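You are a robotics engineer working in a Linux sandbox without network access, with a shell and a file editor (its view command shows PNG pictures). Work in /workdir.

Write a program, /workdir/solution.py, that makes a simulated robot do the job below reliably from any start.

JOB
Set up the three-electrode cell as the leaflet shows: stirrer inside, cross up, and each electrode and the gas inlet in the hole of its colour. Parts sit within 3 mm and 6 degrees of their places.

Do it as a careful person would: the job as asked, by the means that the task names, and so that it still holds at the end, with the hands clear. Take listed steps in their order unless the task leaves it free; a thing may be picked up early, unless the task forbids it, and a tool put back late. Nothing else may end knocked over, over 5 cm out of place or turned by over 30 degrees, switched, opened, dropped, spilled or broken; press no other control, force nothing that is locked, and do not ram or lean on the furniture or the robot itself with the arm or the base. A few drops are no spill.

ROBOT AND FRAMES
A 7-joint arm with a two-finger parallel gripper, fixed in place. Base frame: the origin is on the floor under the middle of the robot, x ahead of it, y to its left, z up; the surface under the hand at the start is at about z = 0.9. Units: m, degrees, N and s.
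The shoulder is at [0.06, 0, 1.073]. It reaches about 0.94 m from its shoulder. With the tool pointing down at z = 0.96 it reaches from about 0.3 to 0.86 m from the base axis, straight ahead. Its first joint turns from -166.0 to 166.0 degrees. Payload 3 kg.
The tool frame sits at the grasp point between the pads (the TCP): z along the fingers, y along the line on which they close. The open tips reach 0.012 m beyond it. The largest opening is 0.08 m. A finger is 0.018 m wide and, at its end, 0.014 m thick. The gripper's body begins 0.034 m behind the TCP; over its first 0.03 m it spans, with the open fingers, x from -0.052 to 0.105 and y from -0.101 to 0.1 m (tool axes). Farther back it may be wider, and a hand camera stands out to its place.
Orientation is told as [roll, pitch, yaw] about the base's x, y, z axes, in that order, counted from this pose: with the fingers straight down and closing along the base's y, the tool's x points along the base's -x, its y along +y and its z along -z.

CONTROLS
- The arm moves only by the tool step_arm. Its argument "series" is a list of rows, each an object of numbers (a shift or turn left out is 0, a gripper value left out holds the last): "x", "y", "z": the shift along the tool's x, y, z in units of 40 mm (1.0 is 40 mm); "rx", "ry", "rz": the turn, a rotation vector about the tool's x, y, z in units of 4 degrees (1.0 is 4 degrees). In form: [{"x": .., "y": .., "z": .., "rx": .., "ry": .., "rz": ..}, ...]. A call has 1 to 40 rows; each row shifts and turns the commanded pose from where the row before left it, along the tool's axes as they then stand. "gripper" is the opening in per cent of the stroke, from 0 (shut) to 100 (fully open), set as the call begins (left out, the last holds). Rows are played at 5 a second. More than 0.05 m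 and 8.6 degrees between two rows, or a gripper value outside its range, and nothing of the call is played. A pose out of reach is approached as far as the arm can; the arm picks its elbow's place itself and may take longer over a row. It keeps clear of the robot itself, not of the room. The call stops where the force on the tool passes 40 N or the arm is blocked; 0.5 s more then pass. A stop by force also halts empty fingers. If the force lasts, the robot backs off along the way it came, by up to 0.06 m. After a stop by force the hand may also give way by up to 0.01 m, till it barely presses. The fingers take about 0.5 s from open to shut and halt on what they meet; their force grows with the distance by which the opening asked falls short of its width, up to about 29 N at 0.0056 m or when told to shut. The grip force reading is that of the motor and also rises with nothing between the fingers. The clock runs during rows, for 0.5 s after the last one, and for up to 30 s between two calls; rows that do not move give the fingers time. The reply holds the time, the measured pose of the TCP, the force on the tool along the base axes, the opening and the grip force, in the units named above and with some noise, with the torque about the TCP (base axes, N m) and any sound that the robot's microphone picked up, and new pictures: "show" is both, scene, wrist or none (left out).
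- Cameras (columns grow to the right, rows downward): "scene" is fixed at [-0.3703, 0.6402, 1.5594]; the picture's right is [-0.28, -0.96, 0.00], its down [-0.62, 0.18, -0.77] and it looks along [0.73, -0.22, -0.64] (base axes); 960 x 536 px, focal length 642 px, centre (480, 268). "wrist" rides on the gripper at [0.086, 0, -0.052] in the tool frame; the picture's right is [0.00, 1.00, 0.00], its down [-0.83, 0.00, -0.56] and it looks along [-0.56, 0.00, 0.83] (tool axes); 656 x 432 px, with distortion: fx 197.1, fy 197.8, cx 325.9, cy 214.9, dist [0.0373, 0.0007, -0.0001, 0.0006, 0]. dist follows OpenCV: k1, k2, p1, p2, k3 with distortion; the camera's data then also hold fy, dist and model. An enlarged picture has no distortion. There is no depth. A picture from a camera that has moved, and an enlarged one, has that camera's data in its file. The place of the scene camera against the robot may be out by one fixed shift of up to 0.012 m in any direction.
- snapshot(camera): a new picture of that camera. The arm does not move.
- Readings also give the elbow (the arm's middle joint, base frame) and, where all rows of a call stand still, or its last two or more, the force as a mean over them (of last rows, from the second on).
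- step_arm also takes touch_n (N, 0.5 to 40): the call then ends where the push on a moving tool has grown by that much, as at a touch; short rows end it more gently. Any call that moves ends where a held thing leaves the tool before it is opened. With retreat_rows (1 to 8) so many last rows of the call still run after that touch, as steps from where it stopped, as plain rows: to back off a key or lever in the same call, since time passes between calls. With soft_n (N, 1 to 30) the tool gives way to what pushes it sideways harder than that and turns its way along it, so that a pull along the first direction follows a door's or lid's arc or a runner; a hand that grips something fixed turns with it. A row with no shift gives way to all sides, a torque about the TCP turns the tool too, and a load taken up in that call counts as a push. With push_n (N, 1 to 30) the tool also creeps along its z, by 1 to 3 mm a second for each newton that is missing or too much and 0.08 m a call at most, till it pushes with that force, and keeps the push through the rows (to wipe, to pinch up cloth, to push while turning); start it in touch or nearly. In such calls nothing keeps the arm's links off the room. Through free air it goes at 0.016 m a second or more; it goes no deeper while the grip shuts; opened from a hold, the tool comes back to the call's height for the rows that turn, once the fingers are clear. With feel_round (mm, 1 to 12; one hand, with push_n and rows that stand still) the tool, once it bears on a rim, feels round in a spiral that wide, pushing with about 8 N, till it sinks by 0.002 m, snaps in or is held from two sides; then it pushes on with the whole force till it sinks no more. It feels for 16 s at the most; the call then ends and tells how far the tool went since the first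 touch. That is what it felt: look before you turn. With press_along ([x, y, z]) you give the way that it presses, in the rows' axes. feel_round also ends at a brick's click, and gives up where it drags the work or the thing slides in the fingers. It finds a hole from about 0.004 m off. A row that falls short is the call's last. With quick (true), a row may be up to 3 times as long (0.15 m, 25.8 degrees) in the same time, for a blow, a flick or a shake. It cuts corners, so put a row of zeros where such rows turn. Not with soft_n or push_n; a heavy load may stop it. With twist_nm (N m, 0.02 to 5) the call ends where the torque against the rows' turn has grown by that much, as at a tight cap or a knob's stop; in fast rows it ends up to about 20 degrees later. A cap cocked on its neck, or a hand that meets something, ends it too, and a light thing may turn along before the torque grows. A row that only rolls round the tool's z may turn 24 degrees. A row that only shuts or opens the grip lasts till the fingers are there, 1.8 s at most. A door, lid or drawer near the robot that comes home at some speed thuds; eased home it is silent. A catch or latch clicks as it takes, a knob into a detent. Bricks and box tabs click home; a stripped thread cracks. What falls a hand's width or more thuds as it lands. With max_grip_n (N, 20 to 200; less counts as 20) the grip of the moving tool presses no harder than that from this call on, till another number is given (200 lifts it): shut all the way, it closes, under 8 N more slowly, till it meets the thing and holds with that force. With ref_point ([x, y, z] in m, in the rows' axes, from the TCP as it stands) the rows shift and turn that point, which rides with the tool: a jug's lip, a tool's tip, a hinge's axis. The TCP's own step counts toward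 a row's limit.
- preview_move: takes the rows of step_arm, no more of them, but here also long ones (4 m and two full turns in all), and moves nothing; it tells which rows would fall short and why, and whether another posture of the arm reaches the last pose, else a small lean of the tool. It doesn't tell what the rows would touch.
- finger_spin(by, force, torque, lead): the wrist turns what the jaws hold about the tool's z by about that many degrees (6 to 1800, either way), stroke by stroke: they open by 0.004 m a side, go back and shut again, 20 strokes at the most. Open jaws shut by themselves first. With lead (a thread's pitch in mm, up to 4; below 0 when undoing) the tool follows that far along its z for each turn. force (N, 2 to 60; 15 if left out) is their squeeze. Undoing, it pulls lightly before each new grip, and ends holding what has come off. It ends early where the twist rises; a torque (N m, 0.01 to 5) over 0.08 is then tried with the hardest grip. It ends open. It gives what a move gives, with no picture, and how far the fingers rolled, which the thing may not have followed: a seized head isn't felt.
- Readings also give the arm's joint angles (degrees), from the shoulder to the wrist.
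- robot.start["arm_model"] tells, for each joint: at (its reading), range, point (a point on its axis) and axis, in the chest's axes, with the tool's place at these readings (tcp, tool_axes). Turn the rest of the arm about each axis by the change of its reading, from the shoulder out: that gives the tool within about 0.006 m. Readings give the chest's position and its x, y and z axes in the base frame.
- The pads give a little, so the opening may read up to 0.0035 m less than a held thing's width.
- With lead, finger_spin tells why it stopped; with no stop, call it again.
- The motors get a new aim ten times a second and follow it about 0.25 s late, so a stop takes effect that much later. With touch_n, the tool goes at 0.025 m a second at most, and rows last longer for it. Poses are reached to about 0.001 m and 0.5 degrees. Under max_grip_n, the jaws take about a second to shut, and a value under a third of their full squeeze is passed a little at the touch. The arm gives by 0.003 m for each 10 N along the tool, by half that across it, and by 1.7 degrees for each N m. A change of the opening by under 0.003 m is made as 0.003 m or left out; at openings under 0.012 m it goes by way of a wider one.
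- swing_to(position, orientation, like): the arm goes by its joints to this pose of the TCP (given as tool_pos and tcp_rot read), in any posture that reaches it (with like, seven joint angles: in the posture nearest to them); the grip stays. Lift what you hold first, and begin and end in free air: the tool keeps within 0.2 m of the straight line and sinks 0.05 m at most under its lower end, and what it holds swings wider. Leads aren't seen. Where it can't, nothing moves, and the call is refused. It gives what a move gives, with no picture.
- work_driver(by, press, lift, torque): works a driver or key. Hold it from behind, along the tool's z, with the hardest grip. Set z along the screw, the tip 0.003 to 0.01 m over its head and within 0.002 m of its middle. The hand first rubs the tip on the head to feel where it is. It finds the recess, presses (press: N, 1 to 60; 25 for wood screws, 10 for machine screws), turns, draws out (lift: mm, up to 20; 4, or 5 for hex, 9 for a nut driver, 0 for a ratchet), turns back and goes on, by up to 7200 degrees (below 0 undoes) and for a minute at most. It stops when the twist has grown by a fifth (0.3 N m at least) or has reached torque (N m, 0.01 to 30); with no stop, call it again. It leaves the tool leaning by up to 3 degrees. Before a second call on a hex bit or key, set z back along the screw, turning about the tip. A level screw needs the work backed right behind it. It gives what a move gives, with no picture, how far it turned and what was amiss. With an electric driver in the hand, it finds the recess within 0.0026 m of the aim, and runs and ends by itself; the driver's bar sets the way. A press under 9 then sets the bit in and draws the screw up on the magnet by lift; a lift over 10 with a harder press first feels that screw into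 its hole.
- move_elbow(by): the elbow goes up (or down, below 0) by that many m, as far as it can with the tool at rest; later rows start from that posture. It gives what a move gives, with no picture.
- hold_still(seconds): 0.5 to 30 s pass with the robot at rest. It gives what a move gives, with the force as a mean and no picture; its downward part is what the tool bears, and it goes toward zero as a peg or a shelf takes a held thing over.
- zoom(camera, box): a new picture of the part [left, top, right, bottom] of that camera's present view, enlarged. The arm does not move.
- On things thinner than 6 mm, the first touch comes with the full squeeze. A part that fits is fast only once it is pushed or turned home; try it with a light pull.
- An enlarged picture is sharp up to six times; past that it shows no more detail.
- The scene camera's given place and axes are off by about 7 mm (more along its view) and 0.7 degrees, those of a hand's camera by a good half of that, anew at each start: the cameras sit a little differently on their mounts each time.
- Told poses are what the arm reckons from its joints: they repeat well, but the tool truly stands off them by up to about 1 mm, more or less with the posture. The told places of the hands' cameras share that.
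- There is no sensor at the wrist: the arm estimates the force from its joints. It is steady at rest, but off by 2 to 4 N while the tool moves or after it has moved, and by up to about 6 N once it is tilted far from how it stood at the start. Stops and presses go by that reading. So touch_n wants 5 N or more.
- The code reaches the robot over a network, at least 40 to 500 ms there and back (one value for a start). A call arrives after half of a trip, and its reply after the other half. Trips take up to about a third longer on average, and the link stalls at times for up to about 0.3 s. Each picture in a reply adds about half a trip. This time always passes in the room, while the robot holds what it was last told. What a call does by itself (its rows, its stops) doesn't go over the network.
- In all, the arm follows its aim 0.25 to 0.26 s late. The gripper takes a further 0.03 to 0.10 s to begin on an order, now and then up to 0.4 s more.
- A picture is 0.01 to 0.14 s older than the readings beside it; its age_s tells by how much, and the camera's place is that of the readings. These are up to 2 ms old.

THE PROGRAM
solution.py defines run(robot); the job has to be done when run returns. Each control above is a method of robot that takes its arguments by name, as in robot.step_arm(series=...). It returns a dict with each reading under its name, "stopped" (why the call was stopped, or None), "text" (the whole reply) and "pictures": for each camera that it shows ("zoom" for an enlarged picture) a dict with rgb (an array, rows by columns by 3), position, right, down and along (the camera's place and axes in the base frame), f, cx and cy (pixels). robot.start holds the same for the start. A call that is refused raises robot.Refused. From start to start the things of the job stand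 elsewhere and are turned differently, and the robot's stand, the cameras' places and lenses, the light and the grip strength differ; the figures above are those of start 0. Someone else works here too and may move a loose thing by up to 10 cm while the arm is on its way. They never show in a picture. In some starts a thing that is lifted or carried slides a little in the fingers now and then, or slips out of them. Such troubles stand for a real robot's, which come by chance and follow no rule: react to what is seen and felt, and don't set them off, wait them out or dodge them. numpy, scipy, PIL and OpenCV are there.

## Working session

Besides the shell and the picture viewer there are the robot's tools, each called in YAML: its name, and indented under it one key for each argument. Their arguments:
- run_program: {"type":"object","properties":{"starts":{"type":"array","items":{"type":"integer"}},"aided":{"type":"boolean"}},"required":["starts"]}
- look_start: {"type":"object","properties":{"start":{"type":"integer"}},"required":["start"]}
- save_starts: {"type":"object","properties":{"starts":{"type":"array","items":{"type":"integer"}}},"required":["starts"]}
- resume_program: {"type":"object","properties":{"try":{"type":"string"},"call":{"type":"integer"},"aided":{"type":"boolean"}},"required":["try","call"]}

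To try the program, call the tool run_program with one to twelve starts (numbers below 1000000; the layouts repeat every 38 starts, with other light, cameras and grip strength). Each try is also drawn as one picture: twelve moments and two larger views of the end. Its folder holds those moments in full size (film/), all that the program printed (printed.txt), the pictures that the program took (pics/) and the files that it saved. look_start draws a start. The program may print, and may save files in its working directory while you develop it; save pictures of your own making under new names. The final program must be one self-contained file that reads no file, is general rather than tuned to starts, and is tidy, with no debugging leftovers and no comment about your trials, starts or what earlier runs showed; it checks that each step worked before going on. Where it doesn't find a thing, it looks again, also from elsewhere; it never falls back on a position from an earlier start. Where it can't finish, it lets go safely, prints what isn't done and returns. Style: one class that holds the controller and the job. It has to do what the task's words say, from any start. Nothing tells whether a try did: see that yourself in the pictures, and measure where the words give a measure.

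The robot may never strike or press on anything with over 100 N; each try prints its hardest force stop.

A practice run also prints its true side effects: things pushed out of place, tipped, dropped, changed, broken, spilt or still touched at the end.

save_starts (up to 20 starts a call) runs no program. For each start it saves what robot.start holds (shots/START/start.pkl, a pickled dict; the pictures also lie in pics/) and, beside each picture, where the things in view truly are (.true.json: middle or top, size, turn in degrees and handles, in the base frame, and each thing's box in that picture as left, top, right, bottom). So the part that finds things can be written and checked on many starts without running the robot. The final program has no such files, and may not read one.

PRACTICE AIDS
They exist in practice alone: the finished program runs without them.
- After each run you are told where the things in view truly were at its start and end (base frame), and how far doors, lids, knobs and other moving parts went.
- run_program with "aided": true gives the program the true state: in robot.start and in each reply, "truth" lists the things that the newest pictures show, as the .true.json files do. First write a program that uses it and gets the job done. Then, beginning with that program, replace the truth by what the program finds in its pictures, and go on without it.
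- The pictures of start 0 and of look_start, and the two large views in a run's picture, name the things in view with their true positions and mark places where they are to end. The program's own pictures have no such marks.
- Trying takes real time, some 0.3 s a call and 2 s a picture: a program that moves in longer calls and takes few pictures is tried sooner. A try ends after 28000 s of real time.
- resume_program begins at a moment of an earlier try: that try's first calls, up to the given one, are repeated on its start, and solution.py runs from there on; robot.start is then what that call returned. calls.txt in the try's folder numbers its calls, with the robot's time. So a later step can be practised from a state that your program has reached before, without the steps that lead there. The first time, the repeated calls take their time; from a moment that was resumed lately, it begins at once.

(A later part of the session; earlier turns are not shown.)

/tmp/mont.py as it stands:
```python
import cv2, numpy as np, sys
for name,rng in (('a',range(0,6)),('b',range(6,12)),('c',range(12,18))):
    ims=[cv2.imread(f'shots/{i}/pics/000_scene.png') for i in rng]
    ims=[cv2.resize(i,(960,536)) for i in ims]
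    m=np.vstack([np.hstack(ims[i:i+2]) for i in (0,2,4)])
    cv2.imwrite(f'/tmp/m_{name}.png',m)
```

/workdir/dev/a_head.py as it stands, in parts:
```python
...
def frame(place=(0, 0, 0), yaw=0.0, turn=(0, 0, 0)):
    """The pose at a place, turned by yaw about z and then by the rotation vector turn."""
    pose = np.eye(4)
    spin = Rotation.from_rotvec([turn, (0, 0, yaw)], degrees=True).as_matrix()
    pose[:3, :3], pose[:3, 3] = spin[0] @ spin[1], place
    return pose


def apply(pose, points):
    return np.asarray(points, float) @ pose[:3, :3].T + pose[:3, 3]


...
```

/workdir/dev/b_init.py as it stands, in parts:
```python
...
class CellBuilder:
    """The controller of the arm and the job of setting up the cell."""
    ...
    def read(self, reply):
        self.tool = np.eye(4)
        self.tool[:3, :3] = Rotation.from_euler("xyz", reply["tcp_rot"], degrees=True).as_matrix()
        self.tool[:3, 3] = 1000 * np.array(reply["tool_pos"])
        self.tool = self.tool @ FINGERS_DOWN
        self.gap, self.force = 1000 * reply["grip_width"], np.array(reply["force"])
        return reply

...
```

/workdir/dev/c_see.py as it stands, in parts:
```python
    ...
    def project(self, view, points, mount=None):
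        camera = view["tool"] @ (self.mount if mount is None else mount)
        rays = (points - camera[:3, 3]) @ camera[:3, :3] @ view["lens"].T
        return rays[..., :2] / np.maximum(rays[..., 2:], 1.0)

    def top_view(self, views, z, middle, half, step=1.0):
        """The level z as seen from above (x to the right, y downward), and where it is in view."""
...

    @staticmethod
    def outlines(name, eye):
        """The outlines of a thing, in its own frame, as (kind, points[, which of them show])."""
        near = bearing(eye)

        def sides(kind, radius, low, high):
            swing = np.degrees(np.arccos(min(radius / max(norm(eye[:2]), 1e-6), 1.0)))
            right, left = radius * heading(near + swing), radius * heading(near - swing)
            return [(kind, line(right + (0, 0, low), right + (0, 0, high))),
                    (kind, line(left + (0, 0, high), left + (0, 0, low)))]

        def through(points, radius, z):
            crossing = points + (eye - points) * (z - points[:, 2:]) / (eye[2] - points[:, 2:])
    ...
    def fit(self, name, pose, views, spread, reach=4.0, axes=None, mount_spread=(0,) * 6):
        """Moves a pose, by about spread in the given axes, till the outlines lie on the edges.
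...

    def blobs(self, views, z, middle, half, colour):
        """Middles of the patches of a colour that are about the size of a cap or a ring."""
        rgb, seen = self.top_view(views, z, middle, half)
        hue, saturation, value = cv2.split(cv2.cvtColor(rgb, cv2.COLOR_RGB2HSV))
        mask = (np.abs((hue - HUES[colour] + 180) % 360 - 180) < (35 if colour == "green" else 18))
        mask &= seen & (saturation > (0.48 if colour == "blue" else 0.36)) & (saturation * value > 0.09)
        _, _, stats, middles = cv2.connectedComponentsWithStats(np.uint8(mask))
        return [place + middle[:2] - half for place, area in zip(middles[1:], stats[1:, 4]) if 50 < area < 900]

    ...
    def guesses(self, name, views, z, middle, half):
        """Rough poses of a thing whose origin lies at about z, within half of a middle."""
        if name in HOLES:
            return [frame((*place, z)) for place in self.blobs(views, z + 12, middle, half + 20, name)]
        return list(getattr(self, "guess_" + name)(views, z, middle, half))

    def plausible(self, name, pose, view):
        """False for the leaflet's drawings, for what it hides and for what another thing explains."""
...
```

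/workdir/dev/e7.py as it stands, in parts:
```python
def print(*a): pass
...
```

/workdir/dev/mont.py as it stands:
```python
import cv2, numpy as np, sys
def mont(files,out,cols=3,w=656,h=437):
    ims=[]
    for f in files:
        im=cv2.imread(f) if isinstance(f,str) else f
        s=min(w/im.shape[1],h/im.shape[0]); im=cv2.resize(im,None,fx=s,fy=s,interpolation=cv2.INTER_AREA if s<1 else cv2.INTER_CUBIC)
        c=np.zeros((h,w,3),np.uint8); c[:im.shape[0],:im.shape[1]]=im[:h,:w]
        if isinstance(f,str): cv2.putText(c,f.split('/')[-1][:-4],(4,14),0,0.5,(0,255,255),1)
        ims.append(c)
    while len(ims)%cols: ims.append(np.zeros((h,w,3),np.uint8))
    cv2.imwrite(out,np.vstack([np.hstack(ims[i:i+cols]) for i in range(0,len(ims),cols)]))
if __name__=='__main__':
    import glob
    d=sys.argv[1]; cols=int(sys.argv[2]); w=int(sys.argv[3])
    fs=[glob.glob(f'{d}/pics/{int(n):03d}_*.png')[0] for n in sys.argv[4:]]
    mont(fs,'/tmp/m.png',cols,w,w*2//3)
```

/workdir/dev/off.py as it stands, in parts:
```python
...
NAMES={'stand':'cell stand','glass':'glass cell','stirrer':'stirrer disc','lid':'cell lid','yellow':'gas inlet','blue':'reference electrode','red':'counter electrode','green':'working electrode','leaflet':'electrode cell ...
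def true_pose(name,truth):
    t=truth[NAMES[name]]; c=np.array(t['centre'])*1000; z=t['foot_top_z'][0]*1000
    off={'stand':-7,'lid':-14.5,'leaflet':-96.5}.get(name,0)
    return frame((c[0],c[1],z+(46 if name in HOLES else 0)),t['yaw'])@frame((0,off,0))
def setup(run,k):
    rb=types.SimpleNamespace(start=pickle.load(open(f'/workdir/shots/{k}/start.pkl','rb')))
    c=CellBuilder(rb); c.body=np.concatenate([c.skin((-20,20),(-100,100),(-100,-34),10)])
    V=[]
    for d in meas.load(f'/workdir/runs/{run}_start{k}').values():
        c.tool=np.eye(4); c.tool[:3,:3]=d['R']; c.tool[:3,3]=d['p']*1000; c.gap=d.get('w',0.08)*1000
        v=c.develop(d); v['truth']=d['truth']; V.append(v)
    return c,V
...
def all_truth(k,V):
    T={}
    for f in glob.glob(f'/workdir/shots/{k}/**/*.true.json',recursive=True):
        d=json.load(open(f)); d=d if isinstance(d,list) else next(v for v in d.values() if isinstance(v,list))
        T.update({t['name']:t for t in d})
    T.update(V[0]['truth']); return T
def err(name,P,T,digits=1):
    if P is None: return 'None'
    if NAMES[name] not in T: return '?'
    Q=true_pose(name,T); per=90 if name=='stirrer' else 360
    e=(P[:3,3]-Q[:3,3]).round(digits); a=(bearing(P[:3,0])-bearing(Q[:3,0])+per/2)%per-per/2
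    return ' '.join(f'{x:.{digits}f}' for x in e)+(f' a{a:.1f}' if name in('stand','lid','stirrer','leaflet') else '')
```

View /tmp/m.png

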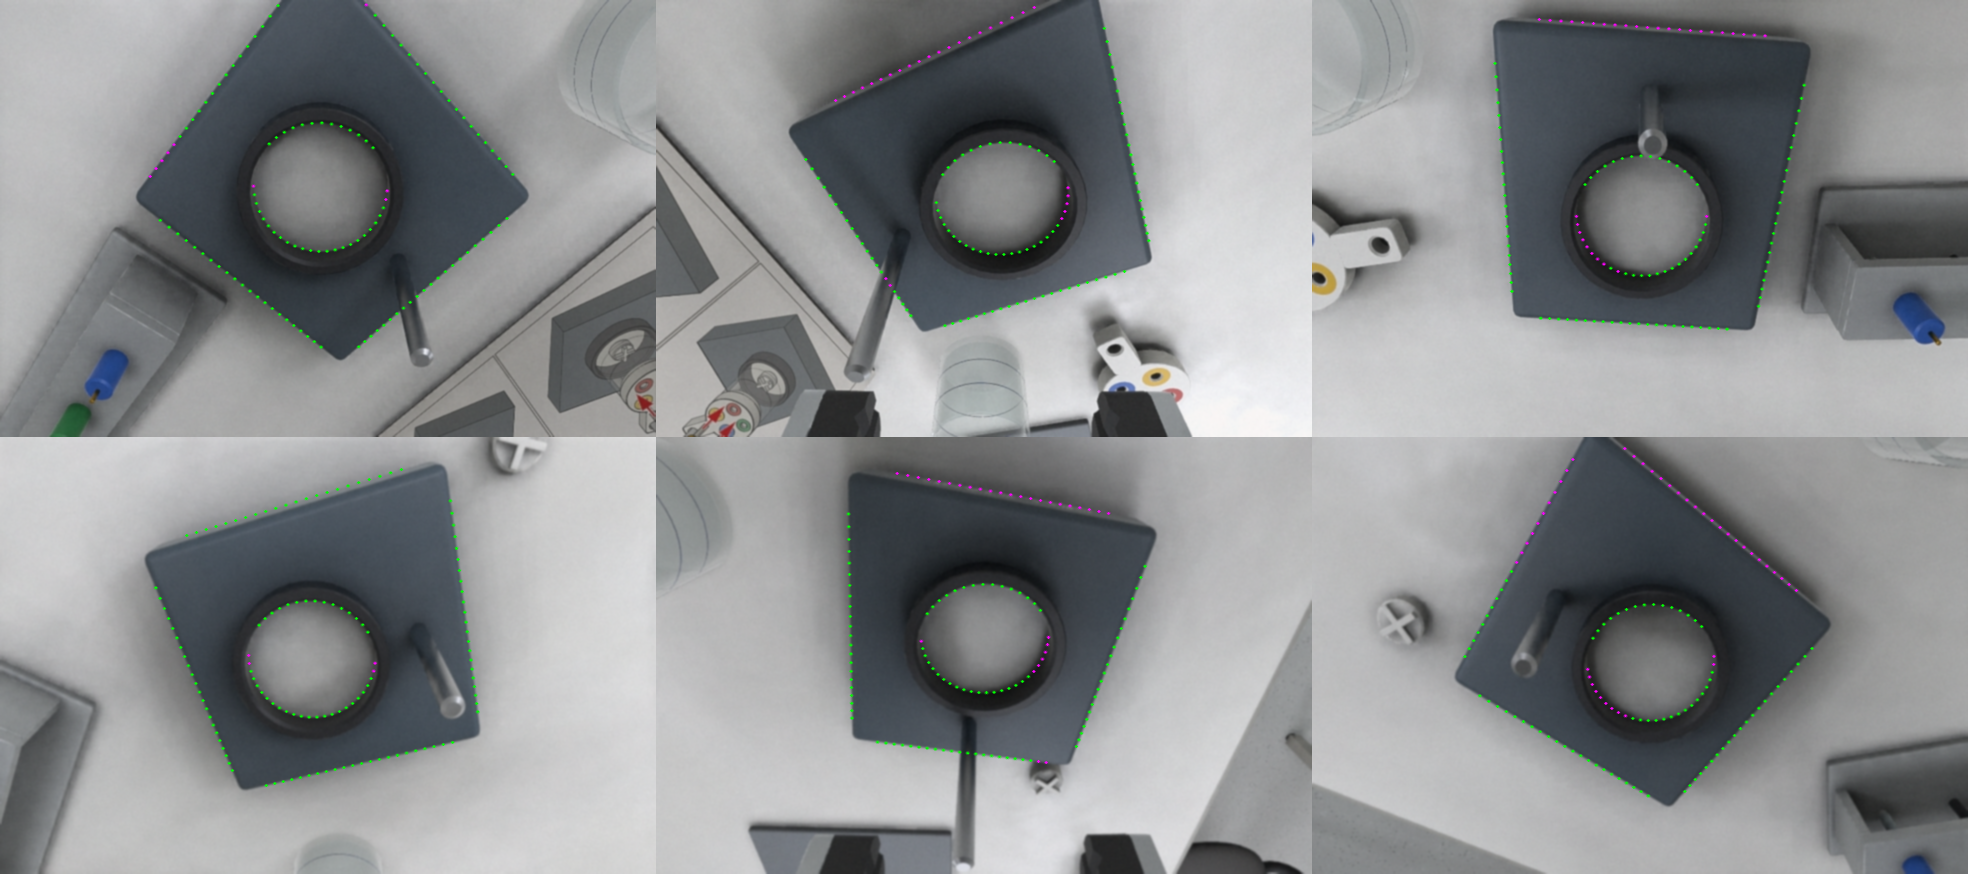

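```bash
cd /workdir; python3 - <<'E'
import re
s=open('dev/c_see.py').read()
a=s.index('    @staticmethod\n    def peaks'); b=s.index('    def blobs')
s=s[:a]+'''    @staticmethod
    def peaks(score, middle, half, floor, apart):
        """Place and index of the best maxima of a map that is laid out like a top view."""
        score, step = np.array(score, np.float32), 2 * half / (len(score) - 1)
        for _ in range(12):
            _, highest, _, (column, row) = cv2.minMaxLoc(score)
            if highest < floor:
                return
            yield np.array([column, row]) * step + middle[:2] - half, (row, column)
            cv2.circle(score, (column, row), int(apart / step), -1.0, -1)

'''+s[b:]
open('dev/c_see.py','w').write(s)
E
cat > /tmp/t.py <<'E'
exec(open('/workdir/dev/off.py').read())
ims=[]
keep={}
orig=CellBuilder.peaks
def pk(score,*a):
    keep['s']=score; return orig(score,*a)
CellBuilder.peaks=staticmethod(pk)
for k in (1,3,4,5,6,7,8,9,12,13,15):
    c,V=setup('010',k); T=all_truth(k,V); st=true_pose('stand',T)[:3,3]
    if NAMES['leaflet'] in T: c.poses['leaflet']=true_pose('leaflet',T)@frame(turn=(62,0,0))
    vs=V[6:9]; m0=c.mount.copy()
    P,sh,M=c.fit('stand',true_pose('stand',T),vs+[V[0]],(8,8,0.5,0,0,3),12,mount_spread=(4,4,5,.4,.4,.4))
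    c.mount=M
    for name in ('glass',):
        out=[]; Q=true_pose(name,T)
        for g in c.guesses(name,V[1:5],900,st,450):
            place=apply(g,(0,0,SOLIDS[name][0][5]/2))
            view=min(V[1:5],key=lambda v:np.abs(2*c.project(v,place)/v['free'].shape[::-1]-1).max())
            if not c.plausible(name,g,view): continue
            p,s,_=c.fit(name,g,[view],(6,6,2,0,0,10 if name=='stirrer' else 0),3)
            good=norm(p[:2,3]-Q[:2,3])<10
            i=np.round(g[:2,3]-st[:2]+450).astype(int)
            out.append(('*' if good else 'S' if norm(p[:2,3]-st[:2])<90 else '')+f'{keep["s"][i[1],i[0]]:.2f}/{s:.2f}'+(f'({err(name,p,T)})' if good else ''))
        print(k,name,' '.join(out))
    if k in (1,7,8):
        rgb,seen=c.top_view(V[1:5],913,st,450)
        ims+=[np.clip(rgb*190*seen[...,None],0,255).astype(np.uint8)[:,:,::-1], cv2.cvtColor(np.clip(keep['s']*560,0,255).astype(np.uint8),cv2.COLOR_GRAY2BGR)]
from mont import mont
mont(ims[::2]+ims[1::2],'/tmp/m.png',3,600,600)
E
python3 /tmp/t.py
```

```text
1 glass S0.45/0.30 *0.45/0.82(-1.7 -1.0 -0.3) S0.38/0.14 0.35/0.31 0.28/0.28 0.28/0.27 S0.27/0.24 0.27/0.29 0.26/0.22 S0.26/0.26
3 glass S0.45/0.26 0.40/0.29 S0.36/0.30 S0.36/0.19 0.32/0.20 *0.32/0.73(-1.5 0.2 -1.0) S0.29/0.28 0.26/0.23 0.25/0.17 0.25/0.26 0.23/0.20
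4 glass S0.45/0.21 S0.45/0.25 *0.45/0.69(-1.4 1.0 0.9) S0.33/0.32 S0.30/0.34 0.29/0.19 0.26/0.28 S0.26/0.25 0.26/0.29 S0.26/0.33 0.25/0.27
5 glass S0.45/0.30 *0.45/0.86(-1.1 0.2 -0.3) 0.34/0.31 S0.30/0.25 0.30/0.27 0.30/0.25 S0.26/0.24 S0.26/0.35 0.25/0.24 0.25/0.26 S0.25/0.29 0.23/0.27
6 glass 0.45/0.34 S0.45/0.29 *0.45/0.68(0.6 2.3 -1.4) S0.37/0.29 S0.36/0.36 0.36/0.42 0.32/0.26 0.32/0.37 0.31/0.27 0.30/0.15 S0.28/0.18
7 glass *0.45/0.47(-1.9 -3.6 -0.5) S0.45/0.24 S0.40/0.29 S0.35/0.33 0.33/0.27 S0.29/0.27 0.27/0.14
8 glass S0.45/0.26 S0.45/0.27 *0.39/0.64(-0.3 -0.3 0.9) 0.37/0.28 0.35/0.25 S0.34/0.18 0.32/0.16 S0.32/0.23 S0.29/0.08 0.27/0.21 0.26/0.10
9 glass S0.45/0.20 *0.43/0.80(-0.9 -0.5 1.3) 0.37/0.28 0.33/0.26 S0.29/0.24 S0.26/0.28 S0.25/0.17 0.25/0.28
12 glass S0.45/0.28 *0.44/0.76(-0.2 0.2 0.0) 0.39/0.30 S0.33/0.23 S0.32/0.31 S0.30/0.25 0.28/0.25 0.27/0.10 0.26/0.09 0.24/0.31 0.24/0.19 0.24/0.29
13 glass S0.45/0.30 *0.45/0.74(-2.9 0.2 -0.1) S0.39/0.26 S0.38/0.25 0.38/0.20 0.30/0.22 0.30/0.18 0.29/0.21 0.28/0.30 0.27/0.25 0.27/0.27 0.27/0.26
15 glass S0.45/0.37 S0.45/0.20 *0.44/0.77(0.2 -0.9 1.8) 0.37/0.27 0.36/0.21 S0.36/0.23 0.32/0.27 S0.31/0.28 S0.31/0.28
```

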